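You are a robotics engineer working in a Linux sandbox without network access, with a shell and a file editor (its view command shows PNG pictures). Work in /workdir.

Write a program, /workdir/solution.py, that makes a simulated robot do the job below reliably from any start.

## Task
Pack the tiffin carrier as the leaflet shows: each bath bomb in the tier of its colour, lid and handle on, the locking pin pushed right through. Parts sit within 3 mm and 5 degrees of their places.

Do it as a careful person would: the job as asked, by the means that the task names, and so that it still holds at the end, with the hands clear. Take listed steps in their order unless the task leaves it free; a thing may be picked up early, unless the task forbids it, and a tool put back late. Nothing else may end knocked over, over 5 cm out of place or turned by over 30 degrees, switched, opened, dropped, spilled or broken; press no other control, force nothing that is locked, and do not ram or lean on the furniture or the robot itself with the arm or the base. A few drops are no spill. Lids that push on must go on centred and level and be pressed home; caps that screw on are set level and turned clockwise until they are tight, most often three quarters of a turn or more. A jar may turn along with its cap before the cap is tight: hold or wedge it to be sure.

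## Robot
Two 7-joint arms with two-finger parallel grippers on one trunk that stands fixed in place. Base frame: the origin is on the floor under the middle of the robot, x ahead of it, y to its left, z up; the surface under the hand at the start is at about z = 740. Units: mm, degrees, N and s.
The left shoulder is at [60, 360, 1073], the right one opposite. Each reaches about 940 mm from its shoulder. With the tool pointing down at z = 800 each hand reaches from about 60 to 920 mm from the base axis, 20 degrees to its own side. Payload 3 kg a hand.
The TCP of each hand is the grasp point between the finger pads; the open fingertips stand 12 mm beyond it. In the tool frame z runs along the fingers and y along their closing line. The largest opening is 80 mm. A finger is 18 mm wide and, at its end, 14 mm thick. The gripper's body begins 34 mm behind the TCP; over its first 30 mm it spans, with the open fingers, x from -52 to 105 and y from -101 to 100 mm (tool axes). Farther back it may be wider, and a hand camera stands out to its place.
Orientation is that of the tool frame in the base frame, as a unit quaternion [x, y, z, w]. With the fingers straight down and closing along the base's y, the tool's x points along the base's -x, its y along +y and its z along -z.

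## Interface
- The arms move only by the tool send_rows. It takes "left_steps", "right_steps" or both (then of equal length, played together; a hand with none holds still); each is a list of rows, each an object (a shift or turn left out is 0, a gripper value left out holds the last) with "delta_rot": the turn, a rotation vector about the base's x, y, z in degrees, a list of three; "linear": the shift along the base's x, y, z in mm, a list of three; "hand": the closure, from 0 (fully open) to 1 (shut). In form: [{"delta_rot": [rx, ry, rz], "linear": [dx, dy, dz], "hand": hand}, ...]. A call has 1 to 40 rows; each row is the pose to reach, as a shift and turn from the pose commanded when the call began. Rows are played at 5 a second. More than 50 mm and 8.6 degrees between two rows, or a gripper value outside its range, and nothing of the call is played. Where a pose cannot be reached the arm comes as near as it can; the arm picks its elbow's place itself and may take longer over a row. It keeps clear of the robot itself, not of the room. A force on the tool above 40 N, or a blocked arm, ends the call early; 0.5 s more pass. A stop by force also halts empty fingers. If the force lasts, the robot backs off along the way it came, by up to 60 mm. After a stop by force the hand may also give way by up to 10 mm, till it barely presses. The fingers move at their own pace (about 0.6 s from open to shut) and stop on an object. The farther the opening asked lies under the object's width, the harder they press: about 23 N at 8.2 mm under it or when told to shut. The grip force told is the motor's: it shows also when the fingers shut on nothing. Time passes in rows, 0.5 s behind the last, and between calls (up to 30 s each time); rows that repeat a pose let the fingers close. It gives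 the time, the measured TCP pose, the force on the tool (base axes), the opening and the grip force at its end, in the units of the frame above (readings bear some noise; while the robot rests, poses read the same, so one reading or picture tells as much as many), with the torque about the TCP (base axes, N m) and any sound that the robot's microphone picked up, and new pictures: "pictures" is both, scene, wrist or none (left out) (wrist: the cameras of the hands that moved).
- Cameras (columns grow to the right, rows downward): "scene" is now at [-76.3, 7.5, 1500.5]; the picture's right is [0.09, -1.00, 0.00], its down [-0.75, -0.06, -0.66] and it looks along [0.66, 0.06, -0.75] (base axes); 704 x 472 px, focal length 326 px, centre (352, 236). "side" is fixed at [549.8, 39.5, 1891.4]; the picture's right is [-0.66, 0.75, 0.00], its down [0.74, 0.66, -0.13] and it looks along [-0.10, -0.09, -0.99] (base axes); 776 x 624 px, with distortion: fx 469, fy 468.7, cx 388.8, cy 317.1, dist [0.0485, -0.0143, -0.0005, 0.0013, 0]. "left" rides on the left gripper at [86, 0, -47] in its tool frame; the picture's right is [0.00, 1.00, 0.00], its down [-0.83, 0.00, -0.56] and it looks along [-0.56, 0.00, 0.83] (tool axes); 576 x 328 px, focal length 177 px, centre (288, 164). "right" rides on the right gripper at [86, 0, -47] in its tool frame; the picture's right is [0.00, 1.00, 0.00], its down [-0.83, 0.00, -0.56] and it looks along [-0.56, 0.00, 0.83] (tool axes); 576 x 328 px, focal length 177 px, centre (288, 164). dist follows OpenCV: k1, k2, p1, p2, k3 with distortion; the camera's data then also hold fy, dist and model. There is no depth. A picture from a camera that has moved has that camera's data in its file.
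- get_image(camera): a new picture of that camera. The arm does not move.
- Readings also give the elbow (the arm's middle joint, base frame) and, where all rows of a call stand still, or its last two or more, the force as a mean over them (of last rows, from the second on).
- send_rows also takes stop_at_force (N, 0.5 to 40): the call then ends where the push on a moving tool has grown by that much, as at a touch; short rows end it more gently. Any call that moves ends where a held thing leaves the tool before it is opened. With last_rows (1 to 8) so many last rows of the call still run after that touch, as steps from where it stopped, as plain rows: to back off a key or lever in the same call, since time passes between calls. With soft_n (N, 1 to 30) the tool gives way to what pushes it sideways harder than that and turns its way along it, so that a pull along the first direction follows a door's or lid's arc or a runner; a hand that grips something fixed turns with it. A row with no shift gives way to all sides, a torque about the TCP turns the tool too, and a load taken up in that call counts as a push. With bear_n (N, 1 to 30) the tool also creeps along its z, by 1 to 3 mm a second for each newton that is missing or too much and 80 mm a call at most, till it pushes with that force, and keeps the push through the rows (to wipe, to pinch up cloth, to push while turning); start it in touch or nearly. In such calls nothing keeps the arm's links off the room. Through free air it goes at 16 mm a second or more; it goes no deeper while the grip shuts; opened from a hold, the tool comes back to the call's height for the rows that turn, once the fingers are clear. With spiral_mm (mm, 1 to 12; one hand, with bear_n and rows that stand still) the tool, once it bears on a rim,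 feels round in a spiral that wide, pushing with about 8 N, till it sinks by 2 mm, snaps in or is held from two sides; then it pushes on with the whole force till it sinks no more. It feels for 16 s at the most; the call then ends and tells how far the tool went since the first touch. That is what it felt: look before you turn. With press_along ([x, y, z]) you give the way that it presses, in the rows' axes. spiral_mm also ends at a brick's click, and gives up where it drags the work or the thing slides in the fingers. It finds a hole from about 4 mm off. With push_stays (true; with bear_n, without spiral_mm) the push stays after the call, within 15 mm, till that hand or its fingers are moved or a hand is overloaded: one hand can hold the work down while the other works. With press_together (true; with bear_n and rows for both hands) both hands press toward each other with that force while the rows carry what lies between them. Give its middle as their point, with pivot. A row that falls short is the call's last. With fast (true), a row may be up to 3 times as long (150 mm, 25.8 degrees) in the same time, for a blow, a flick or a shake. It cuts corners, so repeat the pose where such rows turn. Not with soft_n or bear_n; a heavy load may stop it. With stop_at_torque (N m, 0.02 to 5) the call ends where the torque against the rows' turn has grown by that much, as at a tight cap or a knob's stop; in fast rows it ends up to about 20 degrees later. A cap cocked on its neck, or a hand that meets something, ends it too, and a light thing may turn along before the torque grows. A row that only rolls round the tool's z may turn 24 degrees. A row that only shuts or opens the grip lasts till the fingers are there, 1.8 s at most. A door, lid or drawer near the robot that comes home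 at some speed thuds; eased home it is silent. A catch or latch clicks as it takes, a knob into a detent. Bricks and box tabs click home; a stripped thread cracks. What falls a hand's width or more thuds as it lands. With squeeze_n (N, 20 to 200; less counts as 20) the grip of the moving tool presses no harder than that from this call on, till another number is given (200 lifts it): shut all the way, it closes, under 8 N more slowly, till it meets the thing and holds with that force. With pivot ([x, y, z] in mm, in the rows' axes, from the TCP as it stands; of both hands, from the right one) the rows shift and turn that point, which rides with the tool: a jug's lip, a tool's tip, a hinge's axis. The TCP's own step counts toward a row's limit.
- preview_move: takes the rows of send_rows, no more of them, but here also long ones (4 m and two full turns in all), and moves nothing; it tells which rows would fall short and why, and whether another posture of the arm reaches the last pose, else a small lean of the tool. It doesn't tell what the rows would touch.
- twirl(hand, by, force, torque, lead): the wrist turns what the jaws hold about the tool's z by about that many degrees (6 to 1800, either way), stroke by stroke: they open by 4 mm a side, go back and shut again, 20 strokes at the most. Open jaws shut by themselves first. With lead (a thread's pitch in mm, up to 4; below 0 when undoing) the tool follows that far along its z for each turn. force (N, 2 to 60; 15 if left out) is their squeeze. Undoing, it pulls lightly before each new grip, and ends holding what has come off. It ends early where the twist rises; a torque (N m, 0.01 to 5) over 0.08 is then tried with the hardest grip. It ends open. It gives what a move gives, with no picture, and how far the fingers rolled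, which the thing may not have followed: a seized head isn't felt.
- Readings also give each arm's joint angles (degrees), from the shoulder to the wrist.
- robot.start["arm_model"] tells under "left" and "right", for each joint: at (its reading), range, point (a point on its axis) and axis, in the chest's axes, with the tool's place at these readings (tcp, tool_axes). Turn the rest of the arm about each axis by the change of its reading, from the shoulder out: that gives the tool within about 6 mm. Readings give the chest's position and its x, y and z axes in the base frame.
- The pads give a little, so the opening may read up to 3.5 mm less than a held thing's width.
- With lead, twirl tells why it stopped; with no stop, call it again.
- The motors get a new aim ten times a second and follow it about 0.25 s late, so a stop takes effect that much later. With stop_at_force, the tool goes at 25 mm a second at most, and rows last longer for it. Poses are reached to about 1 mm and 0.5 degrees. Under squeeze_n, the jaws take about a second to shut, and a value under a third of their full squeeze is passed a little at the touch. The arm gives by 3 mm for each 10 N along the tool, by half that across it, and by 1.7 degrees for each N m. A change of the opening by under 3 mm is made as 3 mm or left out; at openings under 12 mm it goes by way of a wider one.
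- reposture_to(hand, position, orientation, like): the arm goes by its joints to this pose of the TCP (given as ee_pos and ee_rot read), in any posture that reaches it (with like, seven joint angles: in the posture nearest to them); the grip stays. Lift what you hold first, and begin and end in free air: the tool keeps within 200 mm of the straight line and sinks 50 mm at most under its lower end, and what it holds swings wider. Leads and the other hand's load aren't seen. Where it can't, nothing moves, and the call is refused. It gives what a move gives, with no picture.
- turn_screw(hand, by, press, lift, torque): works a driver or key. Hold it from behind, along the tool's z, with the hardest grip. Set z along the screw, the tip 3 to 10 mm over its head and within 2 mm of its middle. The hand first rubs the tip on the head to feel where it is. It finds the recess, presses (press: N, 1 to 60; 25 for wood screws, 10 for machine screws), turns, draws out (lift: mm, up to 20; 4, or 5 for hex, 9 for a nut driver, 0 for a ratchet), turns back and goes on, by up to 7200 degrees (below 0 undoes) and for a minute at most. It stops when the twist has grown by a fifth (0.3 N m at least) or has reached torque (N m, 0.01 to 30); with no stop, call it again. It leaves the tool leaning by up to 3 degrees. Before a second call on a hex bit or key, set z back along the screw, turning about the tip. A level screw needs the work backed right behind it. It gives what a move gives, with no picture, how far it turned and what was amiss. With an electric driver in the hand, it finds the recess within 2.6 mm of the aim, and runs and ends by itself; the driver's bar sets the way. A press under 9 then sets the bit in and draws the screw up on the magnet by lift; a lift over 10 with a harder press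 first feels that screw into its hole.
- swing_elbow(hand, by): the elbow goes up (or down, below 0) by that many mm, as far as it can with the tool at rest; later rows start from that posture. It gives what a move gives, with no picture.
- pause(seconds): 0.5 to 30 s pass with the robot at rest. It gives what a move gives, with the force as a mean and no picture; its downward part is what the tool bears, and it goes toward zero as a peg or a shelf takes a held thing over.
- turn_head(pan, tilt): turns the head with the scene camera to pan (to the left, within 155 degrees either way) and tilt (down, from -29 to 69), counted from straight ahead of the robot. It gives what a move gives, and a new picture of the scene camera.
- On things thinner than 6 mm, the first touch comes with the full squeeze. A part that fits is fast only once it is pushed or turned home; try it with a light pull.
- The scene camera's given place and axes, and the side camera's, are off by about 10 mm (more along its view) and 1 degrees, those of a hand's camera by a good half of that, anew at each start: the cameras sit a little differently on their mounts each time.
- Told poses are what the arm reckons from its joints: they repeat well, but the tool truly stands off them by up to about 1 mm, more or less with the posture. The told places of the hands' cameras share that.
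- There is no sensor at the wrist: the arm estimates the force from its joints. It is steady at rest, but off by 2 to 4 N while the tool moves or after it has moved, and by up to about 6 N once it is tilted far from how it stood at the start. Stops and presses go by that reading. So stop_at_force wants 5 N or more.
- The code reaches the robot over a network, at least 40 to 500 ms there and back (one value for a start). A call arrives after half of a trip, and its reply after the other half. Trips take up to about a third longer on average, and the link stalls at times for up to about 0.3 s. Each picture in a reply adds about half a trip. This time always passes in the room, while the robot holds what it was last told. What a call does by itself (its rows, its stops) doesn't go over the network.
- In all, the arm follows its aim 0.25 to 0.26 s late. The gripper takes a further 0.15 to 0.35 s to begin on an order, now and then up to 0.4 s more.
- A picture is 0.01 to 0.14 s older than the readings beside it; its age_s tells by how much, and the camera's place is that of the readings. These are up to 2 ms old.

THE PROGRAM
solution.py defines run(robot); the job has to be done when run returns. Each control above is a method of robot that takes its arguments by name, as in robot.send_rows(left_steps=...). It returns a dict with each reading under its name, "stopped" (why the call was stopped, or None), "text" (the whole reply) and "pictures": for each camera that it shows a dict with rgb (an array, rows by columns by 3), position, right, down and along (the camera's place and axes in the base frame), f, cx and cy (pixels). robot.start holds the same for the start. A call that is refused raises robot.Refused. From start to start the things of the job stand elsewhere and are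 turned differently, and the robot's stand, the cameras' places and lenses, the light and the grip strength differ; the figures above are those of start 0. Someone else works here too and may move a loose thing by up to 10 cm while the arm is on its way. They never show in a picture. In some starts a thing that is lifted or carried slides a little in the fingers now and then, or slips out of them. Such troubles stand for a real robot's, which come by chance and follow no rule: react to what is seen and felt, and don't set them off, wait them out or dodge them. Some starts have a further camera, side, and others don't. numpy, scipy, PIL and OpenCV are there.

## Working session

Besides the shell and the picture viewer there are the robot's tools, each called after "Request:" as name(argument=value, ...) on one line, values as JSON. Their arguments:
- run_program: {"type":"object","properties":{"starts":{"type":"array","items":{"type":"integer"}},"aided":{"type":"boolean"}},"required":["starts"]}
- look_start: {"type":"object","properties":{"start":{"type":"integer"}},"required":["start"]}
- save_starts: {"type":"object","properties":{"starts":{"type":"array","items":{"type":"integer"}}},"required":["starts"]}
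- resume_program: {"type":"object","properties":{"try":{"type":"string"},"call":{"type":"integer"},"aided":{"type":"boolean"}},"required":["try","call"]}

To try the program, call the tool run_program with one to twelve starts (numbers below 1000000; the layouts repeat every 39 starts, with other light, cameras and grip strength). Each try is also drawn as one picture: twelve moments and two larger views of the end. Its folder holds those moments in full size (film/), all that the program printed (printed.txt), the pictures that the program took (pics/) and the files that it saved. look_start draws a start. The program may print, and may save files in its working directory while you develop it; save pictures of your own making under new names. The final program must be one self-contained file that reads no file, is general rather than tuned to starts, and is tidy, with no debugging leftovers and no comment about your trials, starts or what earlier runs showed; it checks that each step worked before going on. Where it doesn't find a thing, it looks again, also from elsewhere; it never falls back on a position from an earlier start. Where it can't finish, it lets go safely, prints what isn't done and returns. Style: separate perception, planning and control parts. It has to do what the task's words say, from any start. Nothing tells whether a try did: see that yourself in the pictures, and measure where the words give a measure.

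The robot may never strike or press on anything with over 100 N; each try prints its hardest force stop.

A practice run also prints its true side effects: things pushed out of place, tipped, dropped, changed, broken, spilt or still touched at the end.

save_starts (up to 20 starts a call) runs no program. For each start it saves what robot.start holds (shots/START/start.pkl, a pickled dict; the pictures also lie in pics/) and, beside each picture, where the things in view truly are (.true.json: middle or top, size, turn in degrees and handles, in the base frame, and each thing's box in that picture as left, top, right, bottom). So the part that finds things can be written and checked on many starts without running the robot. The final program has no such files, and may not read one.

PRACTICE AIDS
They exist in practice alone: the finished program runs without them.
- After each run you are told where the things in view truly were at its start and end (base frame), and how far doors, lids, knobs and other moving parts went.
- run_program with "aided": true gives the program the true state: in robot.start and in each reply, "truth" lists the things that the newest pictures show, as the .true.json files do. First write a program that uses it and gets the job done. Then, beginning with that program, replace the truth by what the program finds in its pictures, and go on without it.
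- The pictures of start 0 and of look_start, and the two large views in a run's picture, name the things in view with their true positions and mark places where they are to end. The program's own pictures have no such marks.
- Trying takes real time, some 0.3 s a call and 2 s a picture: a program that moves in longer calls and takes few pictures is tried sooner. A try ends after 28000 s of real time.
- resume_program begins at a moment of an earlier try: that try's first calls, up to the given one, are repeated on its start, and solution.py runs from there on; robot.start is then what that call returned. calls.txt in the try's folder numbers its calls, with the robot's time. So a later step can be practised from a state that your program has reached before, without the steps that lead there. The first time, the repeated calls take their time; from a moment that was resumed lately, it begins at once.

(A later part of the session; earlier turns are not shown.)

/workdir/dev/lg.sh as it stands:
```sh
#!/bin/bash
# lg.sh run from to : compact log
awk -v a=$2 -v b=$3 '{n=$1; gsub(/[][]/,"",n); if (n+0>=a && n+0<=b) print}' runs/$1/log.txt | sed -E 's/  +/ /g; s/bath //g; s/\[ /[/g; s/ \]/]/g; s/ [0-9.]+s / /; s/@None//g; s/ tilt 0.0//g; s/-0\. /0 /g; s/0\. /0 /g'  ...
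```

Request:
run_program(starts=[50,54,56,57,60,62,43,52,67,71,73,75], aided=true)

```text
start 50: the program ran to its end; ended at 1542 s after 603 calls; force stops 0; side effects: none; picture: runs/037_start50/film.png
truly, at the start (base frame, mm): tiffin frame middle [354.0, 79.0, 834.0], turned 15.0 degrees; green tier middle [621.0, 341.0, 759.0], turned 86.0 degrees; green bath bomb middle [378.0, -27.0, 751.0], turned -36.0 degrees; yellow tier middle [361.0, 238.0, 759.0], turned -26.0 degrees; yellow bath bomb middle [300.0, -219.0, 751.0], turned -148.0 degrees; pink tier middle [564.0, 96.0, 759.0], turned -59.0 degrees; pink bath bomb middle [291.0, -105.0, 751.0], turned 136.0 degrees; blue tier middle [394.0, 387.0, 759.0], turned -72.0 degrees; blue bath bomb middle [468.0, -43.0, 751.0], turned 13.0 degrees; tiffin lid middle [412.0, -187.0, 755.0], turned -109.0 degrees; tiffin handle middle [604.0, -81.0, 782.0], turned -115.0 degrees; locking pin middle [533.0, -102.0, 763.0], turned -87.0 degrees; handle rest middle [556.0, -97.0, 752.0], turned -87.0 degrees; leaflet middle [754.0, 23.0, 873.0], turned -89.0 degrees
truly, at the end (base frame, mm): tiffin frame middle [352.0, 80.0, 834.0], turned 14.0 degrees; green tier middle [352.0, 80.0, 765.0], turned 14.0 degrees; green bath bomb middle [352.0, 80.0, 764.0], turned -118.0 degrees; yellow tier middle [352.0, 80.0, 799.0], turned 14.0 degrees; yellow bath bomb middle [351.0, 80.0, 798.0], turned -63.0 degrees; pink tier middle [352.0, 80.0, 833.0], turned 13.0 degrees; pink bath bomb middle [352.0, 79.0, 832.0], turned -25.0 degrees; blue tier middle [351.0, 80.0, 867.0], turned -166.0 degrees; blue bath bomb middle [351.0, 82.0, 866.0], turned -82.0 degrees; tiffin lid middle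 [351.0, 81.0, 895.0], turned -80.0 degrees; tiffin handle middle [352.0, 80.0, 942.0], turned -166.0 degrees; locking pin middle [355.0, 81.0, 916.0], turned 15.0 degrees
calls 603 pics 183 undone [] troubles ["426:lid can't be made out in hand", "432:lid isn't over its place", "436:lid can't be made out in hand", "439:lid can't be made out in hand", '450:lid is caught', '523:handle is caught'] moves []

start 54: the program ran to its end; ended at 1168 s after 420 calls; force stops 0; side effects: none; picture: runs/037_start54/film.png
truly, at the start (base frame, mm): tiffin frame middle [402.0, -52.0, 834.0], turned -87.0 degrees; green tier middle [541.0, 265.0, 759.0], turned 122.0 degrees; green bath bomb middle [287.0, -116.0, 751.0], turned 41.0 degrees; yellow tier middle [334.0, 82.0, 759.0], turned -105.0 degrees; yellow bath bomb middle [270.0, -202.0, 751.0], turned 9.0 degrees; pink tier middle [611.0, 67.0, 759.0], turned 81.0 degrees; pink bath bomb middle [382.0, -165.0, 751.0], turned -148.0 degrees; blue tier middle [351.0, 277.0, 759.0], turned -92.0 degrees; blue bath bomb middle [507.0, -44.0, 751.0], turned -4.0 degrees; tiffin lid middle [519.0, -361.0, 755.0], turned 128.0 degrees; tiffin handle middle [621.0, -211.0, 778.0], turned -134.0 degrees; locking pin middle [585.0, -90.0, 763.0], turned -95.0 degrees; leaflet middle [827.0, 10.0, 873.0], turned -90.0 degrees; handle rest middle [608.0, -88.0, 752.0], turned -95.0 degrees
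truly, at the end (base frame, mm): tiffin frame middle [403.0, -52.0, 834.0], turned -87.0 degrees; green tier middle [403.0, -52.0, 765.0], turned 93.0 degrees; green bath bomb middle [402.0, -52.0, 764.0], turned 10.0 degrees; yellow tier middle [403.0, -52.0, 799.0], turned -87.0 degrees; yellow bath bomb middle [403.0, -52.0, 798.0], turned 53.0 degrees; pink tier middle [403.0, -53.0, 833.0], turned 93.0 degrees; pink bath bomb middle [403.0, -52.0, 832.0], turned -163.0 degrees; blue tier middle [403.0, -53.0, 867.0], turned -87.0 degrees; blue bath bomb middle [403.0, -52.0, 866.0], turned 0.0 degrees; tiffin lid middle [403.0, -52.0, 895.0], turned 169.0 degrees; tiffin handle middle [402.0, -51.0, 942.0], turned -87.0 degrees; locking pin middle [404.0, -55.0, 916.0], turned -87.0 degrees
calls 420 pics 134 undone [] troubles ['175:pink bomb has moved', '199:pink bomb stayed in fingers'] moves ['175:pink bath bomb:97']

start 56: the simulator could not run this start; take another

start 57: the program ran to its end; ended at 1483 s after 548 calls; force stops 0; side effects: none; picture: runs/037_start57/film.png
truly, at the start (base frame, mm): tiffin frame middle [297.0, 216.0, 834.0], turned -84.0 degrees; green tier middle [649.0, 487.0, 759.0], turned -67.0 degrees; green bath bomb middle [305.0, 40.0, 751.0], turned 115.0 degrees; yellow tier middle [436.0, 283.0, 759.0], turned 143.0 degrees; yellow bath bomb middle [295.0, -107.0, 751.0], turned 72.0 degrees; pink tier middle [592.0, 201.0, 759.0], turned -148.0 degrees; pink bath bomb middle [401.0, -47.0, 751.0], turned 69.0 degrees; blue tier middle [499.0, 447.0, 759.0], turned 171.0 degrees; blue bath bomb middle [428.0, 134.0, 751.0], turned -139.0 degrees; tiffin lid middle [449.0, -199.0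, 755.0], turned -105.0 degrees; tiffin handle middle [584.0, 0.0, 786.0], turned -128.0 degrees; locking pin middle [547.0, 23.0, 763.0], turned -128.0 degrees; handle rest middle [568.0, 12.0, 752.0], turned -128.0 degrees
truly, at the end (base frame, mm): tiffin frame middle [297.0, 218.0, 834.0], turned -85.0 degrees; green tier middle [297.0, 218.0, 765.0], turned -85.0 degrees; green bath bomb middle [298.0, 218.0, 764.0], turned 92.0 degrees; yellow tier middle [297.0, 218.0, 799.0], turned -85.0 degrees; yellow bath bomb middle [297.0, 217.0, 798.0], turned 141.0 degrees; pink tier middle [297.0, 218.0, 833.0], turned -85.0 degrees; pink bath bomb middle [298.0, 219.0, 832.0], turned 111.0 degrees; blue tier middle [297.0, 217.0, 867.0], turned 96.0 degrees; blue bath bomb middle [295.0, 217.0, 866.0], turned 131.0 degrees; tiffin lid middle [296.0, 217.0, 895.0], turned -108.0 degrees; tiffin handle middle [297.0, 219.0, 942.0], turned -84.0 degrees; locking pin middle [296.0, 214.0, 916.0], turned -85.0 degrees
calls 548 pics 181 undone [] troubles ['304:blue bomb stayed in fingers', '482:locking pin is caught', "508:locking pin isn't over its place"] moves ['308:blue tier:5', '481:frame:8', '491:frame:6']

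start 60: the simulator could not run this start; take another

start 62: the program ran to its end; ended at 1281 s after 474 calls; force stops 0; side effects: none; picture: runs/037_start62/film.png
truly, at the start (base frame, mm): tiffin frame middle [405.0, -39.0, 834.0], turned 83.0 degrees; green tier middle [609.0, 294.0, 759.0], turned -70.0 degrees; green bath bomb middle [302.0, -121.0, 751.0], turned -170.0 degrees; yellow tier middle [444.0, 105.0, 759.0], turned 84.0 degrees; yellow bath bomb middle [301.0, -340.0, 751.0], turned 144.0 degrees; pink tier middle [582.0, 38.0, 759.0], turned 124.0 degrees; pink bath bomb middle [290.0, -257.0, 751.0], turned -97.0 degrees; blue tier middle [461.0, 276.0, 759.0], turned 173.0 degrees; blue bath bomb middle [457.0, -221.0, 751.0], turned -42.0 degrees; tiffin lid middle [487.0, -454.0, 755.0], turned -54.0 degrees; tiffin handle middle [639.0, -148.0, 786.0], turned -57.0 degrees; locking pin middle [605.0, -174.0, 763.0], turned -57.0 degrees
truly, at the end (base frame, mm): tiffin frame middle [404.0, -39.0, 834.0], turned 83.0 degrees; green tier middle [404.0, -38.0, 765.0], turned -97.0 degrees; green bath bomb middle [405.0, -39.0, 764.0], turned 160.0 degrees; yellow tier middle [404.0, -38.0, 799.0], turned 83.0 degrees; yellow bath bomb middle [403.0, -38.0, 798.0], turned -146.0 degrees; pink tier middle [404.0, -38.0, 833.0], turned 83.0 degrees; pink bath bomb middle [403.0, -39.0, 832.0], turned 144.0 degrees; blue tier middle [404.0, -38.0, 867.0], turned 83.0 degrees; blue bath bomb middle [405.0, -38.0, 866.0], turned -147.0 degrees; tiffin lid middle [404.0, -39.0, 895.0], turned -23.0 degrees; tiffin handle middle [405.0, -39.0, 942.0], turned -97.0 degrees; locking pin middle [404.0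, -36.0, 916.0], turned 83.0 degrees
calls 474 pics 141 undone [] troubles ['146:yellow bomb stayed in fingers', '229:pink bomb stayed in fingers', '332:lid has moved'] moves ['332:lid:71']

start 43: the program ran to its end; ended at 1158 s after 402 calls; force stops 0; side effects: none; picture: runs/037_start43/film.png
truly, at the start (base frame, mm): tiffin frame middle [404.0, 64.0, 834.0], turned -83.0 degrees; green tier middle [652.0, 400.0, 759.0], turned 122.0 degrees; green bath bomb middle [299.0, 49.0, 751.0], turned -141.0 degrees; yellow tier middle [353.0, 204.0, 759.0], turned -76.0 degrees; yellow bath bomb middle [290.0, -161.0, 751.0], turned 80.0 degrees; pink tier middle [497.0, 266.0, 759.0], turned 146.0 degrees; pink bath bomb middle [297.0, -46.0, 751.0], turned -2.0 degrees; blue tier middle [314.0, 400.0, 759.0], turned 79.0 degrees; blue bath bomb middle [464.0, -97.0, 751.0], turned 20.0 degrees; tiffin lid middle [579.0, -262.0, 755.0], turned -100.0 degrees; tiffin handle middle [596.0, -146.0, 778.0], turned 52.0 degrees; locking pin middle [577.0, -40.0, 763.0], turned -81.0 degrees; handle rest middle [599.0, -33.0, 752.0], turned -81.0 degrees; leaflet middle [803.0, 2.0, 873.0], turned -94.0 degrees
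truly, at the end (base frame, mm): tiffin frame middle [403.0, 65.0, 834.0], turned -83.0 degrees; green tier middle [403.0, 65.0, 765.0], turned 97.0 degrees; green bath bomb middle [402.0, 65.0, 764.0], turned -169.0 degrees; yellow tier middle [403.0, 64.0, 799.0], turned -83.0 degrees; yellow bath bomb middle [401.0, 65.0, 798.0], turned -10.0 degrees; pink tier middle [403.0, 65.0, 833.0], turned 97.0 degrees; pink bath bomb middle [403.0, 65.0, 832.0], turned -60.0 degrees; blue tier middle [404.0, 64.0, 867.0], turned 98.0 degrees; blue bath bomb middle [404.0, 66.0, 866.0], turned -42.0 degrees; tiffin lid middle [403.0, 64.0, 895.0], turned -81.0 degrees; tiffin handle middle [403.0, 65.0, 942.0], turned 98.0 degrees; locking pin middle [403.0, 62.0, 916.0], turned -83.0 degrees
calls 402 pics 124 undone [] troubles [] moves []

start 52: the program ran to its end; ended at 1109 s after 409 calls; force stops 0; side effects: none; picture: runs/037_start52/film.png
truly, at the start (base frame, mm): tiffin frame middle [489.0, 119.0, 834.0], turned -85.0 degrees; green tier middle [545.0, 371.0, 759.0], turned 145.0 degrees; green bath bomb middle [401.0, -34.0, 751.0], turned 167.0 degrees; yellow tier middle [357.0, 86.0, 759.0], turned 105.0 degrees; yellow bath bomb middle [333.0, -112.0, 751.0], turned -86.0 degrees; pink tier middle [616.0, 88.0, 759.0], turned 93.0 degrees; pink bath bomb middle [431.0, -165.0, 751.0], turned -135.0 degrees; blue tier middle [383.0, 272.0, 759.0], turned 101.0 degrees; blue bath bomb middle [492.0, 1.0, 751.0], turned 87.0 degrees; tiffin lid middle [504.0, -312.0, 755.0], turned -94.0 degrees; tiffin handle middle [635.0, -170.0, 778.0], turned 81.0 degrees; locking pin middle [525.0, -164.0, 763.0], turned -103.0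 degrees; handle rest middle [548.0, -165.0, 752.0], turned -103.0 degrees; leaflet middle [870.0, 25.0, 873.0], turned -89.0 degrees
truly, at the end (base frame, mm): tiffin frame middle [489.0, 119.0, 834.0], turned -85.0 degrees; green tier middle [489.0, 119.0, 765.0], turned 95.0 degrees; green bath bomb middle [490.0, 120.0, 764.0], turned 106.0 degrees; yellow tier middle [489.0, 118.0, 799.0], turned 95.0 degrees; yellow bath bomb middle [488.0, 119.0, 798.0], turned -110.0 degrees; pink tier middle [489.0, 118.0, 833.0], turned -84.0 degrees; pink bath bomb middle [489.0, 119.0, 832.0], turned -41.0 degrees; blue tier middle [489.0, 118.0, 867.0], turned 95.0 degrees; blue bath bomb middle [490.0, 119.0, 866.0], turned 101.0 degrees; tiffin lid middle [489.0, 118.0, 895.0], turned -62.0 degrees; tiffin handle middle [489.0, 120.0, 942.0], turned 95.0 degrees; locking pin middle [490.0, 116.0, 916.0], turned -85.0 degrees
calls 409 pics 126 undone [] troubles [] moves []

start 67: the program ran to its end; ended at 1615 s after 611 calls; force stops 0; side effects: none; picture: runs/037_start67/film.png
truly, at the start (base frame, mm): tiffin frame middle [307.0, 119.0, 834.0], turned -34.0 degrees; green tier middle [738.0, 415.0, 759.0], turned 17.0 degrees; green bath bomb middle [351.0, 6.0, 751.0], turned -94.0 degrees; yellow tier middle [362.0, 265.0, 759.0], turned -101.0 degrees; yellow bath bomb middle [385.0, -186.0, 751.0], turned -44.0 degrees; pink tier middle [523.0, 182.0, 759.0], turned 71.0 degrees; pink bath bomb middle [312.0, -82.0, 751.0], turned -145.0 degrees; blue tier middle [511.0, 355.0, 759.0], turned -54.0 degrees; blue bath bomb middle [420.0, 126.0, 751.0], turned -81.0 degrees; tiffin lid middle [506.0, -222.0, 755.0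], turned -67.0 degrees; tiffin handle middle [592.0, -61.0, 782.0], turned -37.0 degrees; locking pin middle [542.0, 23.0, 763.0], turned -112.0 degrees; handle rest middle [564.0, 17.0, 752.0], turned -112.0 degrees; leaflet middle [795.0, 87.0, 873.0], turned -96.0 degrees
truly, at the end (base frame, mm): tiffin frame middle [308.0, 119.0, 834.0], turned -33.0 degrees; green tier middle [308.0, 119.0, 765.0], turned -33.0 degrees; green bath bomb middle [308.0, 118.0, 764.0], turned -94.0 degrees; yellow tier middle [309.0, 119.0, 799.0], turned 147.0 degrees; yellow bath bomb middle [309.0, 120.0, 798.0], turned 16.0 degrees; pink tier middle [309.0, 119.0, 833.0], turned 147.0 degrees; pink bath bomb middle [308.0, 119.0, 832.0], turned -58.0 degrees; blue tier middle [309.0, 118.0, 867.0], turned -34.0 degrees; blue bath bomb middle [310.0, 118.0, 866.0], turned -97.0 degrees; tiffin lid middle [309.0, 118.0, 895.0], turned -68.0 degrees; tiffin handle middle [307.0, 119.0, 942.0], turned -33.0 degrees; locking pin middle [311.0, 118.0, 916.0], turned -33.0 degrees
calls 611 pics 187 undone [] troubles ["160:yellow bomb isn't over its place", "189:yellow bomb isn't over its place", '210:yellow tier has moved', '220:yellow tier has moved', '471:handle is caught', '480:handle is caught', '491:handle is caught', '512:handle is caught'] moves ['59:yellow tier:86']

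start 71: the program ran to its end; ended at 1668 s after 699 calls; force stops 0; side effects: none; picture: runs/037_start71/film.png
truly, at the start (base frame, mm): tiffin frame middle [312.0, 84.0, 834.0], turned 51.0 degrees; green tier middle [649.0, 393.0, 759.0], turned -104.0 degrees; green bath bomb middle [341.0, -41.0, 751.0], turned -122.0 degrees; yellow tier middle [353.0, 276.0, 759.0], turned -150.0 degrees; yellow bath bomb middle [339.0, -234.0, 751.0], turned -6.0 degrees; pink tier middle [541.0, 154.0, 759.0], turned -43.0 degrees; pink bath bomb middle [444.0, -158.0, 751.0], turned -20.0 degrees; blue tier middle [508.0, 466.0, 759.0], turned -57.0 degrees; blue bath bomb middle [434.0, 4.0, 751.0], turned -24.0 degrees; tiffin lid middle [438.0, -298.0, 755.0], turned -108.0 degrees; tiffin handle middle [585.0, -46.0, 786.0], turned -73.0 degrees; locking pin middle [545.0, -63.0, 763.0], turned -73.0 degrees; leaflet middle [759.0, 39.0, 873.0], turned -96.0 degrees; handle rest middle [566.0, -52.0, 752.0], turned -73.0 degrees
truly, at the end (base frame, mm): tiffin frame middle [356.0, 140.0, 834.0], turned 56.0 degrees; green tier middle [356.0, 141.0, 765.0], turned -124.0 degrees; green bath bomb middle [356.0, 140.0, 764.0], turned -140.0 degrees; yellow tier middle [356.0, 140.0, 799.0], turned -124.0 degrees; yellow bath bomb middle [356.0, 141.0, 798.0], turned 60.0 degrees; pink tier middle [356.0, 140.0, 833.0], turned -124.0 degrees; pink bath bomb middle [356.0, 140.0, 832.0], turned -85.0 degrees; blue tier middle [355.0, 139.0, 867.0], turned -124.0 degrees; blue bath bomb middle [353.0, 139.0, 866.0], turned -35.0 degrees; tiffin lid middle [355.0, 139.0, 895.0], turned -97.0 degrees; tiffin handle middle [356.0,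 141.0, 942.0], turned -124.0 degrees; locking pin middle [379.0, -42.0, 745.0], turned -179.0 degrees
calls 699 pics 242 undone [locking pin] troubles ['210:pink bomb stayed in fingers', '387:hand met something on its way to locking pin', '442:locking pin is caught', '465:locking pin is caught', "476:locking pin isn't over its place", '495:locking pin is caught', '542:locking pin is caught', '570:locking pin is caught'] moves ['441:frame:13', '464:frame:13', '494:frame:13', '541:frame:11', '569:frame:5']

start 73: the program ran to its end; ended at 1221 s after 457 calls; force stops 0; side effects: none; picture: runs/037_start73/film.png
truly, at the start (base frame, mm): tiffin frame middle [321.0, 12.0, 834.0], turned 66.0 degrees; green tier middle [700.0, 250.0, 759.0], turned -9.0 degrees; green bath bomb middle [360.0, -134.0, 751.0], turned -78.0 degrees; yellow tier middle [417.0, 182.0, 759.0], turned -102.0 degrees; yellow bath bomb middle [274.0, -341.0, 751.0], turned -86.0 degrees; pink tier middle [625.0, 122.0, 759.0], turned -82.0 degrees; pink bath bomb middle [268.0, -123.0, 751.0], turned -174.0 degrees; blue tier middle [408.0, 340.0, 759.0], turned 166.0 degrees; blue bath bomb middle [563.0, -23.0, 751.0], turned -150.0 degrees; tiffin lid middle [413.0, -403.0, 755.0], turned 18.0 degrees; tiffin handle middle [483.0, -220.0, 786.0], turned -82.0 degrees; locking pin middle [438.0, -210.0, 763.0], turned -85.0 degrees; handle rest middle [460.0, -205.0, 752.0], turned -85.0 degrees; leaflet middle [809.0, -65.0, 873.0], turned -93.0 degrees
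truly, at the end (base frame, mm): tiffin frame middle [321.0, 11.0, 834.0], turned 67.0 degrees; green tier middle [321.0, 11.0, 765.0], turned -114.0 degrees; green bath bomb middle [322.0, 11.0, 764.0], turned -116.0 degrees; yellow tier middle [321.0, 11.0, 799.0], turned -114.0 degrees; yellow bath bomb middle [321.0, 11.0, 798.0], turned -75.0 degrees; pink tier middle [321.0, 11.0, 833.0], turned -114.0 degrees; pink bath bomb middle [322.0, 13.0, 832.0], turned 149.0 degrees; blue tier middle [321.0, 11.0, 867.0], turned 67.0 degrees; blue bath bomb middle [322.0, 11.0, 866.0], turned 87.0 degrees; tiffin lid middle [320.0, 11.0, 895.0], turned 81.0 degrees; tiffin handle middle [321.0, 11.0, 942.0], turned -113.0 degrees; locking pin middle [323.0, 14.0, 916.0], turned 67.0 degrees
calls 457 pics 144 undone [] troubles ['66:green bomb has moved'] moves ['35:green bath bomb:85']

start 75: the program ran to its end; ended at 1286 s after 465 calls; force stops 0; side effects: none; picture: runs/037_start75/film.png
truly, at the start (base frame, mm): tiffin frame middle [353.0, -31.0, 834.0], turned 33.0 degrees; green tier middle [607.0, 300.0, 759.0], turned -124.0 degrees; green bath bomb middle [471.0, -34.0, 751.0], turned 153.0 degrees; yellow tier middle [383.0, 133.0, 759.0], turned 24.0 degrees; yellow bath bomb middle [511.0, -262.0, 751.0], turned -127.0 degrees; pink tier middle [601.0, 104.0, 759.0], turned -146.0 degrees; pink bath bomb middle [362.0, -204.0, 751.0], turned -30.0 degrees; blue tier middle [385.0, 307.0, 759.0], turned 69.0 degrees; blue bath bomb middle [512.0, -134.0, 751.0], turned 11.0 degrees; tiffin lid middle [437.0, -436.0, 755.0], turned 131.0 degrees; tiffin handle middle [617.0, -285.0, 778.0], turned 44.0 degrees; locking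 pin middle [595.0, -86.0, 763.0], turned -76.0 degrees; leaflet middle [816.0, 22.0, 873.0], turned -90.0 degrees; handle rest middle [616.0, -77.0, 752.0], turned -76.0 degrees
truly, at the end (base frame, mm): tiffin frame middle [353.0, -30.0, 834.0], turned 33.0 degrees; green tier middle [353.0, -30.0, 765.0], turned -147.0 degrees; green bath bomb middle [353.0, -30.0, 764.0], turned 159.0 degrees; yellow tier middle [353.0, -30.0, 799.0], turned 34.0 degrees; yellow bath bomb middle [353.0, -31.0, 798.0], turned -143.0 degrees; pink tier middle [352.0, -30.0, 833.0], turned -147.0 degrees; pink bath bomb middle [353.0, -29.0, 832.0], turned -22.0 degrees; blue tier middle [352.0, -30.0, 867.0], turned 33.0 degrees; blue bath bomb middle [353.0, -29.0, 866.0], turned -15.0 degrees; tiffin lid middle [353.0, -29.0, 895.0], turned -133.0 degrees; tiffin handle middle [352.0, -30.0, 942.0], turned 33.0 degrees; locking pin middle [355.0, -28.0, 916.0], turned 33.0 degrees
calls 465 pics 152 undone [] troubles ['81:green bomb stayed in fingers', "313:lid can't be made out in hand", "321:lid can't be made out in hand", "333:lid can't be made out in hand", "347:lid can't be made out in hand"] moves ['85:green tier:7']
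```

```bash
cd /workdir && dev/lg.sh 037_start71 355 470 'slide True\|route\|cpu\| go ' 200
```

```text
[356] pic [104] handle@left slip [0.1 -0.5 -1. 0.4 0.2 0.5] sup 0.79/117 ERR [-0.4 -0.2 0.2] -0.9
[356] ADVANCE handle left []
[359] elbow left 13 [27. 3.9] [20 -20 27 149 12 49 -84]
[361] align [0 0 202.7]
[362] FIND [105] frame False ERR [0.1 -1.1 -0.1] 0.5
[362] pic [105] frame [311.1 82.9 740.] yaw 51.5 sup 0.41/194 ERR [0.1 -1.1 -0.1] 0.5
[362] pic [105] handle@left slip [0.2 0.6 -0.2 1. -0.2 -0.9] sup 0.71/97 ERR [0.7 -0.9 0.] 0.3
[364] FIND [106] frame False ERR [0.5 -0.9 -0.1] 0.5
[364] pic [106] frame [311.5 83.1 740.] yaw 51.5 sup 0.41/192 ERR [0.5 -0.9 -0.1] 0.5
[364] pic [106] handle@left slip [0.3 0.6 -0.4 0.9 0.1 -0.3] sup 0.71/93 ERR [0.1 -0.3 -0.5] -0.1 T1
[366] FIND [107] frame False ERR [0.1 -1.1 -0.1] 0.1
[366] pic [107] frame [311.1 82.9 740.] yaw 51.1 sup 0.38/193 ERR [0.1 -1.1 -0.1] 0.1
[366] pic [107] handle@left slip [0.2 0.8 -0.4 0.9 0.1 -1.] sup 0.68/96 ERR [0.5 -0.8 0.3] 1.2
[368] FIND [108] frame False ERR [0.2 -1. -0.1] 0.3
[368] pic [108] frame [311.2 83. 740.] yaw 51.3 sup 0.40/194 ERR [0.2 -1. -0.1] 0.3
[368] pic [108] handle@left slip [0.3 0.9 -0.2 0.9 0.1 -1.] sup 0.72/98 ERR [0.3 -0.8 -0.1] 1.1
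[368] left [0.2 -0.1 0.4 0.2 -0.4 0.1]
[369] align [0 0 190.7]
[370] FIND [109] frame False ERR [0.3 -0.9 -0.1] 0.4
[370] pic [109] frame [311.3 83.1 740.] yaw 51.4 sup 0.40/193 ERR [0.3 -0.9 -0.1] 0.4
[370] pic [109] handle@left slip [0.3 0.8 0 0.9 0 -0.7] sup 0.68/97 ERR [0.4 -0.6 -0.8] 0.9
[370] left [0.3 -0.2 0 0.2 -0.5 0.5]
[372] pic [110] handle@left slip [0.2 0.4 0.2 0.8 1. -0.6] sup 0.67/98 ERR [0.6 -0.3 -0.7] 0.8
[372] at [1. 0.2 179.8] ERR [0.2 -0.8 -0.1] 0.4
[374] pic [111] handle@left slip [0.1 0.7 -0.3 0.8 0.9 -0.5] sup 0.68/99 ERR [0.2 -0.3 -0.3] 0.7
[374] at [0.6 0.4 164.2] ERR [0.2 -0.8 -0.1] 0.3
[375] grip left 27.0 -> 27.0 0.1
[377] track [112] handle@frame [0.9 -1. 163.4] yaw -0.1 tilt 1.6 sup 0.69/110 ERR [-0.1 -0.1 -1.1] 0.6 T1
[377] ADVANCE locking pin None []
[378] grip right 16 -> 16.0 0.0
[383] pic [113] locking pin [559.5 -110 762.2] yaw 107.1 tilt 0.4 sup 0.91/85 ERR [-0.2 0.7 -0.4] 0.1
[385] pic [113, 114] locking pin [559.9 -110.4 762.2] yaw 107.2 tilt 0.4 sup 0.93/173 ERR [0.1 0.3 -0.4] 0.2
[386] STOPPED send_rows stopped in row 8 (right hand): the force on the tool changed by as much as was asked; the 
[386] slide False miss [-0.5 0.2 -5.3 0.1 0.3 0.2] F [-1.8 -1.3 0.1]
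[387] TROUBLE the hand met something on its way to the locking pin
[387] ADVANCE locking pin None []
[388] grip right 16 -> 16.0 0.1
[390] pic [115] locking pin [560 -110.1 762.2] yaw 107.2 tilt 0.4 sup 0.83/103 ERR [0.3 -0.5 -0.4] 0.2
[392] pic [115, 116] locking pin [559.9 -110.3 762.2] yaw 107.1 tilt 0.4 sup 0.86/214 ERR [0.2 -0.6 -0.4] 0.1
[394] grip right 0 -> 3.7 45.3
[396] pic [117] locking pin@right slip [-0.1 -0.9 0.5 -0.2 0 0.8] sup 0.78/81 ERR [0.6 -0.5 0.] -0.8
[396] ADVANCE locking pin right []
[397] align [330.1 -100 781.6]
[398] pic [118] locking pin@right slip [0.4 -0.6 2.7 0 -0.2 0.8] sup 0.87/85 ERR [-0.3 -0.7 -1.8] -1.1
[398] left [0.3 -0.4 2.7 0.2 0.2 0.1]
[400] pic [119] locking pin@right slip [0.4 -0.4 1.7 0.1 -0.1 0.3] sup 0.90/81 ERR [-1.4 -0.9 -1.3] -0.5 T2
[401] grip right 12.7 -> 12.6 0.1
[403] pic [120] locking pin [330.4 -99.8 746.6] yaw 0.5 tilt 2.2 sup 0.94/103 ERR [-0.7 -0.4 -0.3] -0.5 T2
[403] ADVANCE locking pin None []
[404] grip left 26 -> 27.0 0.1
[406] elbow right 36 [19.3 5.1] [20 -42 -14 134 -9 87 10]
[412] elbow left 16 [19.5 5.6] [21 -32 19 138 -7 86 -53]
[415] pic [121] locking pin [332.1 -100 746.6] yaw 1.0 tilt 2.2 sup 0.93/98 ERR [1. -0.1 -0.3] -0.0 T2
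[417] pic [121, 122] locking pin [331.8 -100 746.6] yaw 0.8 tilt 2.2 sup 0.90/212 ERR [0.7 -0.3 -0.3] -0.2 T2
[419] grip left 0 -> 13.4 45.2
[421] pic [123] locking pin@left slip [0.3 1. -0.1 0.1 0.1 -0.3] sup 0.86/118 ERR [1.5 -0.1 0.4] 0.0 T2
[421] ADVANCE locking pin left []
[424] elbow right 28 [11.1 5.7] [34 -45 -15 149 7 67 -68]
[425] align [-190.3 0 176.2]
[427] pic [124, 125] frame [312.5 84.1 740.] yaw 50.6 sup 0.72/524 ERR [1.5 0.1 -0.1] -0.4
[427] pic [124, 125] locking pin@left slip [-1.8 1.1 0.5 -0.5 1.6 -0.5] sup 0.54/172 ERR [0.5 0.1 0.4] 1.1 T30
[427] at [-192.7 -0.1 174.9] ERR [1.5 0 -0.1] -0.4 locking pin@left slip [-1.8 1.3 0.6 -0.4 1.2 -0.6] ERR [0.7 -0.1 -0.1] 1.1 T30
[430] pic [126, 127] frame [312.4 84.2 740.] yaw 50.5 sup 0.73/520 ERR [1.4 0.2 -0.1] -0.5
[430] pic [126, 127] locking pin@left slip [-1.6 1.3 0.6 -0.1 1.9 -0.8] sup 0.46/175 ERR [1.1 -0.1 1.3] 1.1 T30
[430] at [-190.1 -0.2 177.6] ERR [1.4 0.3 -0.1] -0.5 locking pin@left slip [-1.2 1.3 0.3 -0.1 2.9 -0.8] ERR [0.7 0.6 2.7] 1.6 T30
[433] pic [128, 129] frame [312.4 84.4 740.] yaw 50.7 sup 0.75/515 ERR [1.4 0.4 -0.1] -0.3
[433] pic [128, 129] locking pin@left slip [-1.2 1.3 0.3 -0.1 3.6 -0.8] sup 0.45/178 ERR [0.2 1.1 2.8] 1.9 T30
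[433] at [-190.1 0.4 176.8] ERR [1.4 0.4 -0.1] -0.3 locking pin@left slip [-0.8 1.3 0.1 -0.2 3.4 -0.8] ERR [0.2 1.2 3.] 1.8 T30
[436] pic [130, 131] frame [312.4 84. 740.] yaw 50.5 sup 0.73/516 ERR [1.4 0 -0.1] -0.5
[436] pic [130, 131] locking pin@left slip [-1. 1.4 0.1 -0.4 3.7 -0.7] sup 0.47/179 ERR [0.3 1.1 3.8] 2.9 T30
[436] at [-189.7 -0.1 175.8] ERR [1.4 -0.1 -0.1] -0.5 locking pin@left slip [-0.7 1.4 -0.1 -0.4 3.5 -0.7] ERR [0.4 1.2 3.9] 2.8 T30
[436] left [-0.5 -0.4 0.4 -0.2 0 -0.3]
[439] FIND_IN_HAND locking pin False
[439] pic [132, 133] locking pin@left slip [-0.9 0.9 -0.2 -0.5 2.9 -0.5] sup 0.40/180 ERR [0.1 1.2 3.1] 2.2 T30
[439] at [-175. -0.4 176.6] ERR [1.4 0.1 -0.1] -0.7 locking pin@left slip [-0.6 0.9 -0.5 -0.5 3.2 -0.5] ERR [-0.1 1.5 3.7] 2.3 T30
[441] TRUEMOVE frame [311. 84. 834. 51. 0.] -> [319. 94. 834. 52. 0.] tool [364.8 -93.2 1041.2]
[442] pic [134, 135] locking pin@left slip [-1. 1.1 -0.4 -0.8 4.6 -0.4] sup 0.47/183 ERR [-0.5 2. 3.8] 2.6 T30
[442] at [-171.9 2.8 176.8] ERR [1.4 -0.1 -0.1] -0.6 locking pin@left slip [-0.9 1. -0.4 -0.9 4.6 -0.3] ERR [-0.4 2. 3.8] 2.6 T30
[442] TROUBLE the locking pin is caught
[443] ADVANCE locking pin left []
[451] align [-190.3 0 176.2]
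[453] pic [136, 137] frame [320.4 93.7 740.] yaw 51.8 sup 0.72/504 ERR [1.4 -0.3 -0.1] -0.2
[453] pic [136, 137] locking pin@left slip [-1.3 0.9 -0.2 -1. 4.8 -0.2] sup 0.51/183 ERR [-0.5 1.4 4.] 2.1 T30
[453] at [-190.3 2.1 175.6] ERR [1.4 -0.3 -0.1] -0.2 locking pin@left slip [-1.5 1. -0.2 -1. 4.9 -0.2] ERR [-0.6 1.3 4.] 2.2 T30
[456] pic [138, 139] frame [320.4 93.7 740.] yaw 51.9 sup 0.75/503 ERR [1.4 -0.3 -0.1] -0.1
[456] pic [138, 139] locking pin@left slip [-1.6 0.8 0 -1. 4.8 -0.2] sup 0.49/183 ERR [-0.5 1.2 4.3] 2.1 T30
[456] at [-190.5 0.2 175.3] ERR [1.5 -0.2 -0.1] -0.1 locking pin@left slip [-1.5 0.9 0 -1. 4.7 -0.2] ERR [-0.5 1.3 4.3] 2.1 T30
[459] pic [140, 141] frame [320.4 93.6 740.] yaw 51.9 sup 0.71/506 ERR [1.4 -0.4 -0.1] -0.1
[459] pic [140, 141] locking pin@left slip [-1.7 0.6 -0.1 -1. 4.8 -0.1] sup 0.50/180 ERR [-0.6 1.2 4.2] 2.0 T30
[459] at [-190.5 0.2 176.2] ERR [1.4 -0.4 -0.1] -0.1 locking pin@left slip [-1.6 0.5 -0.1 -1. 4.7 -0.1] ERR [-0.6 1.1 4.1] 1.9 T30
[459] left [0.3 0.1 0 0.3 0.1 -0.]
[462] FIND_IN_HAND locking pin True
[462] pic [142, 143] locking pin@left slip [1.4 1.3 -0.4 1.5 -9.2 2.4] sup 0.47/166 ERR [2.9 -4.9 -7.] -4.8 T30
[462] at [-175.7 -1.6 175.9] ERR [1.3 -0.5 -0.1] -0.3 locking pin@left slip [1.3 1.3 -0.6 1.6 -7.5 2.4] ERR [2.5 -3.9 -5.5] -4.0 T30
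[464] TRUEMOVE frame [319. 94. 834. 52. 0.] -> [327. 104. 834. 53. 0.] tool [375.4 -82.7 1041.7]
[465] pic [144, 145] locking pin@left slip [1.1 1.4 -0.5 1.6 -6.1 2.3] sup 0.49/169 ERR [2.4 -1.9 -4.5] -2.3 T30
[465] at [-171.7 0.6 176.9] ERR [1.1 -0.1 -0.1] -0.7 locking pin@left slip [1.1 1.4 -0.5 1.6 -6. 2.3] ERR [2.4 -1.9 -4.4] -2.3 T30
[465] TROUBLE the locking pin is caught
[466] ADVANCE locking pin left []
```

```bash
cd /workdir && cat dev/show.py | head -50; python dev/show.py 037_start71 124 125 130 131 sc=1.3 cols=2
```

```text
# show.py run index[:thing,thing] ... [opts sc=2 cols=3 when=after full=1 raw=1]
exec(open('/workdir/dev/common.py').read())
def restore(sc,eyes,st):
    by={t.name:t for t in sc.things}; by.update({'None':None,'left':'left','right':'right'})
    for n,(par,po) in st['things'].items(): by[n].parent,by[n].pose,by[n].gripped=by[par],po,po
    for h,(c,hu) in st['eyes'].items(): eyes[h].correction,eyes[h].table_hues=c,hu
    return by
def load(run,i,when='after',sc=None,eyes=None):
    RR=pickle.load(open(f'runs/{run}/views.pkl','rb')); R=RR[i-1]
    fs=sorted((f for f in glob.glob(f'runs/{run}/pics/*.png') if re.search('left|right',f) and '/000_' not in f),key=lambda f:int(f.split('/')[-1].split('_')[0])); f=fs[i-1-len(RR)]
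    if sc is None:
        sc=Scene(); eyes={h:Eye() for h in HANDS}; restore(sc,eyes,R.get(when,R['before']))
    j=json.load(open(f.replace('.png','.json'))); j['rgb']=np.array(Image.open(f).convert('RGB'))
    return View(j,eyes[R['hand']],R['hand'],R['tools'],R['openings']),sc,eyes
def named(sc,n): return [t for t in sc.things if all(w in t.name for w in n.split('_'))][0]
if __name__=='__main__' and 'show' in sys.argv[0]:
    o=dict(a.split('=') for a in sys.argv[2:] if '=' in a); ims=[]
    for a in sys.argv[2:]:
        if '=' in a: continue
        i,*n=a.split(':'); v,sc,_=load(sys.argv[1],int(i),o.get('when','after'))
        th=[named(sc,x) for x in n[0].split(',')] if n else sc.known()
        if 'raw' in o: th=[]
        im=overlay(v,sc,th,sc=float(o.get('sc',2)),full=not n or 'full' in o,gain=float(o.get('gain',1.3)))
        if 'box' in o: im=im.crop([float(x)*float(o.get('sc',2)) for x in o['box'].split(',')])
        ImageDraw.Draw(im).text((2,2),i,fill=(255,255,0)); ims.append(im)
    sheet(ims,int(o.get('cols',3)))
```

View /workdir/dev/m0.png

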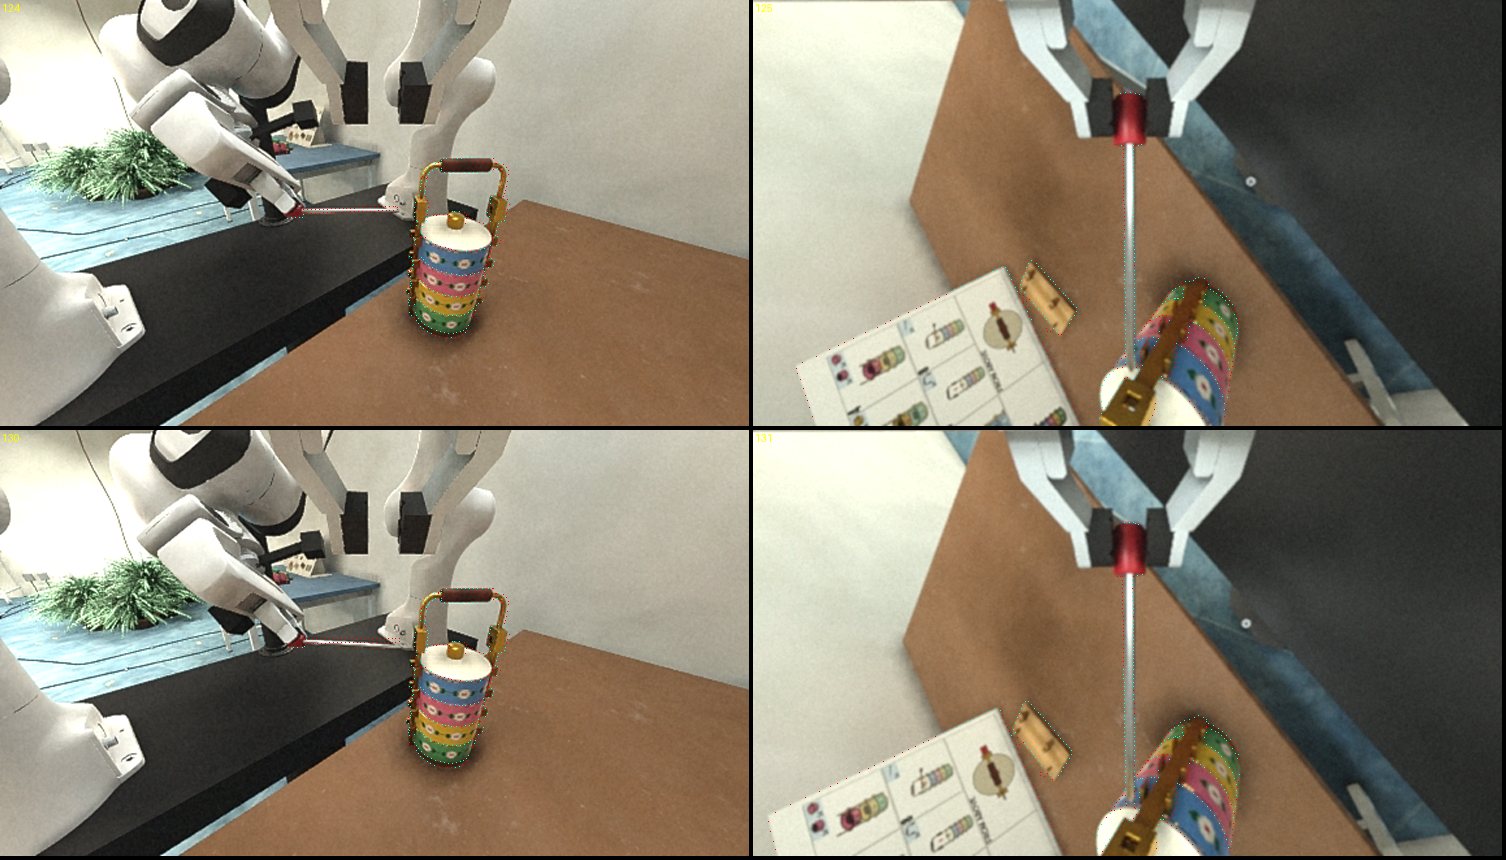

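```bash
cd /workdir && dev/lg.sh 037_start50 420 460 'slide True\|route\|cpu\| go \|elbow' 170; echo; dev/lg.sh 037_start75 308 350 'slide True\|route\|cpu\| go \|elbow' 170
```

```text
[420] pic [116] frame [354.4 80.2 740.] yaw 17.4 sup 0.56/246 ERR [0.4 0.2 -0.1] 0.4
[420] pic [116] lid@right slip [0.2 0 1.5 0.7 2.7 0.2] sup 0.45/112 ERR [-0.6 0.3 -2.3] T3
[420] left [0 -0.4 -0.5 -0.2 0.4 0.1]
[421] align [0 0 170.2]
[422] pic [117] frame [355.1 79.6 740.] yaw 17.5 sup 0.48/214 ERR [1.1 -0.4 -0.1] 0.5
[422] FIND_IN_HAND lid False
[422] pic [117] lid@right slip [0.7 0.1 1.3 -0.2 1.5 0.1] sup 0.35/100 ERR [0.3 -0.5 -2.] T3
[424] pic [118] frame [354.9 79.8 740.] yaw 17.6 sup 0.48/213 ERR [0.9 -0.2 -0.1] 0.6
[424] FIND_IN_HAND lid False
[424] pic [118] lid@right slip [0.5 0.4 1.5 0.2 1.6 0.1] sup 0.43/102 ERR [0 0 -1.8] T2
[424] left [-0.1 -0.3 -1. -0.5 -0.3 -0.3]
[426] FIND_IN_HAND lid False
[426] TROUBLE the lid can't be made out in the hand
[427] ADVANCE lid right []
[429] align [0 70 195.2]
[430] pic [120] frame [354.9 80 740.] yaw 17.3 sup 0.57/249 ERR [0.9 0 -0.1] 0.3
[430] pic [120] lid@right slip [0.7 0.3 1.5 0.8 3.1 0.3] sup 0.48/111 ERR [0.2 -0.3 -2.3] T2
[432] pic [121] frame [354.6 80.2 740.] yaw 17.3 sup 0.55/251 ERR [0.6 0.2 -0.1] 0.3
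[432] FIND_IN_HAND lid True
[432] pic [121] lid@right slip [7.7 -2.3 -3.2 1.8 22.5 -0.1] sup 0.35/133 ERR [12.3 2.4 3.4] T3
[432] TROUBLE the lid isn't over its place
[433] ADVANCE lid right []
[435] align [0 -70 195.2]
[436] pic [122] frame [354.1 80 740.] yaw 16.9 sup 0.61/268 ERR [0.1 0 -0.1] -0.1
[436] FIND_IN_HAND lid False
[436] TROUBLE the lid can't be made out in the hand
[437] ADVANCE lid right []
[438] align [0 -70 195.2]
[439] pic [123] frame [354.1 80 740.] yaw 17.0 sup 0.60/263 ERR [0.1 0 -0.1] -0.0
[439] FIND_IN_HAND lid False
[439] TROUBLE the lid can't be made out in the hand
[440] ADVANCE lid right []
[443] align [400 -80 775.]
[444] FIND_IN_HAND lid False
[444] pic [124] lid@right slip [5.1 -1. -1.4 3.9 18. -0.1] sup 0.40/146 ERR [8. -1.2 -2.1] T23
[446] pic [125] lid@right slip [4.1 0.1 -0.8 4.8 16.2 -0.1] sup 0.46/140 ERR [7. -1.1 -1.3] T19
[448] pic [126] lid@right slip [4.3 -0.2 -0.9 4.7 15.8 -0.1] sup 0.48/140 ERR [6.2 -0.6 -1.4] T17
[448] left [-0.1 -0.4 -0.6 -0.1 -0.3 -0.3]
[449] STOPPED send_rows stopped in row 9 (right hand): the force on the tool changed by as much as was asked; the 
[449] slide False miss [-0.2 -0.5 -4.7 -0.3 0.4 -0.2] F [1.2 -0.8 1.]
[450] pic [127] lid@right slip [4.6 -0.5 -1.4 -0.4 10.2 -0.] sup 0.55/116 ERR [4.3 -0.7 -0.8] T6
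[450] TROUBLE the lid is caught
[451] ADVANCE lid right []
[452] align [400 -80 775.]
[453] pic [128] lid@right slip [1.5 -0.1 -1.1 0.3 11.4 -0.] sup 0.59/128 ERR [1.5 -0.9 -0.2] T2
[453] left [2.2 -0.2 0.2 -0.3 1.2 -0.1]
[455] pic [129] lid@right slip [1.1 0 -1.2 0.3 10.7 0.] sup 0.71/121 ERR [1.3 -0.8 0.7] T1
[456] grip right 30.2 -> 30.2 0.0
[458] pic [130] lid [395.8 -79.1 740.] yaw -120.1 sup 0.94/128 ERR [-1.2 -0.1 -1.]
[458] ADVANCE lid None []
[459] grip right 36 -> 36.2 0.0

[308] align [0 0 170.2]
[309] pic [94] frame [353.4 -30.2 740.] yaw 33.1 sup 0.48/218 ERR [0.4 0.8 -0.1] 0.1
[309] FIND_IN_HAND lid False
[309] pic [94] lid@right slip [-0.8 -0.4 0.7 -1. 1.3 0.3] sup 0.42/104 ERR [-0.9 0.3 -2.3] T1
[311] pic [95] frame [353.2 -30.2 740.] yaw 33.1 sup 0.49/217 ERR [0.2 0.8 -0.1] 0.1
[311] FIND_IN_HAND lid False
[311] pic [95] lid@right slip [-0.6 -0.5 0.7 -1.1 1.6 0.5] sup 0.41/107 ERR [-0.9 0.4 -1.5] T1
[311] left [0 -0.7 -0.3 -0.3 0.5 0.4]
[313] FIND_IN_HAND lid False
[313] TROUBLE the lid can't be made out in the hand
[314] ADVANCE lid right []
[316] align [0 -70 195.2]
[317] pic [97] frame [352.9 -30.5 740.] yaw 32.7 sup 0.71/231 ERR [-0.1 0.5 -0.1] -0.3
[317] pic [97] lid@right slip [-1. -0.4 0.7 -0.8 1.9 0.6] sup 0.58/118 ERR [-0.9 0.1 -2.6] T2
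[317] left [-0.4 -0.7 -0.2 -0.7 0.3 0.]
[318] align [0 0 170.2]
[319] pic [98] frame [353.1 -30.1 740.] yaw 32.6 sup 0.47/222 ERR [0.1 0.9 -0.1] -0.4
[319] FIND_IN_HAND lid False
[319] pic [98] lid@right slip [-1.2 -0.3 1.3 -1.4 1.8 0.7] sup 0.37/102 ERR [-0.3 -0.2 -2.4] T2
[319] left [0.3 0.1 0.6 -0.1 0.3 -0.]
[321] FIND_IN_HAND lid False
[321] TROUBLE the lid can't be made out in the hand
[322] ADVANCE lid right []
[324] align [0 -70 195.2]
[325] pic [100] frame [352.8 -30.6 740.] yaw 32.8 sup 0.73/232 ERR [-0.2 0.4 -0.1] -0.2
[325] pic [100] lid@right slip [-1.1 0 1. -0.7 1.9 1.] sup 0.59/119 ERR [-0.8 -0.7 -2.4] T2
[327] pic [101] frame [353. -30.3 740.] yaw 32.6 sup 0.70/234 ERR [0 0.7 -0.1] -0.4
[327] pic [101] lid@right slip [-0.8 -0.5 0.8 -0.4 2. 1.] sup 0.61/120 ERR [-0.5 -0.4 -1.5] T2
[327] left [-0.8 0 -0.3 -0.6 0 -0.1]
[328] align [0 0 170.2]
[329] pic [102] frame [353. -30 740.] yaw 32.5 sup 0.48/226 ERR [0 1. -0.1] -0.5
[329] FIND_IN_HAND lid False
[329] pic [102] lid@right slip [-1.3 -0.1 1.5 -1.2 2.2 0.6] sup 0.39/102 ERR [-1.1 -0.7 -2.3] T2
[331] pic [103] frame [353. -29.9 740.] yaw 32.6 sup 0.49/228 ERR [0 1.1 -0.1] -0.4
[331] FIND_IN_HAND lid False
[331] pic [103] lid@right slip [-1.3 -0.5 1.4 -1.5 2.1 0.8] sup 0.39/103 ERR [-1. -0.7 -2.8] T2
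[331] left [0 -0.1 0 0.1 -0.1 0.2]
[333] FIND_IN_HAND lid False
[333] TROUBLE the lid can't be made out in the hand
[334] ADVANCE lid right []
[338] align [0 -70 195.2]
[339] pic [105] frame [353. -30.5 740.] yaw 32.8 sup 0.74/233 ERR [0 0.5 -0.1] -0.2
[339] pic [105] lid@right slip [-0.7 -0.2 0.6 -0.4 2. 1.1] sup 0.60/119 ERR [0.1 0.1 -2.1] T2
[341] pic [106] frame [352.9 -30.5 740.] yaw 32.7 sup 0.71/233 ERR [-0.1 0.5 -0.1] -0.3
[341] pic [106] lid@right slip [-0.9 -0.3 0.6 -0.4 2.1 1.2] sup 0.58/119 ERR [0.1 0.1 -1.2] T2
[341] left [-0.4 0.5 0.4 -0.1 -0.1 0.2]
[342] align [0 0 170.2]
[343] pic [107] frame [353.1 -30.1 740.] yaw 32.8 sup 0.50/233 ERR [0.1 0.9 -0.1] -0.2
[343] FIND_IN_HAND lid False
[343] pic [107] lid@right slip [-0.9 -0.1 1.1 -1.2 2.4 0.8] sup 0.42/102 ERR [-1. -0.1 -2.9] T2
[345] pic [108] frame [353. -30.1 740.] yaw 32.7 sup 0.51/230 ERR [0 0.9 -0.1] -0.3
[345] FIND_IN_HAND lid False
[345] pic [108] lid@right slip [-1.1 -0.1 1.5 -1.4 2.3 0.8] sup 0.40/103 ERR [-1.2 -0.2 -2.2] T3
[345] left [0.1 0.2 0.4 0.3 -0.2 -0.2]
[347] FIND_IN_HAND lid False
[347] TROUBLE the lid can't be made out in the hand
[348] ADVANCE lid right []
```

```bash
cd /workdir && python dev/show.py 037_start75 97 98 99 sc=2.4 cols=3 box=180,30,400,300 && cp dev/m0.png dev/m1.png && python dev/show.py 037_start50 117 119 121 sc=2.4 cols=3 box=180,30,400,300 && python -c "
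from PIL import Image
a,b=Image.open('dev/m1.png'),Image.open('dev/m0.png'); c=Image.new('RGB',(a.width,a.height+b.height)); c.paste(a,(0,0)); c.paste(b,(0,a.height)); c.save('dev/m0.png')"
```

```text
(no output)
```

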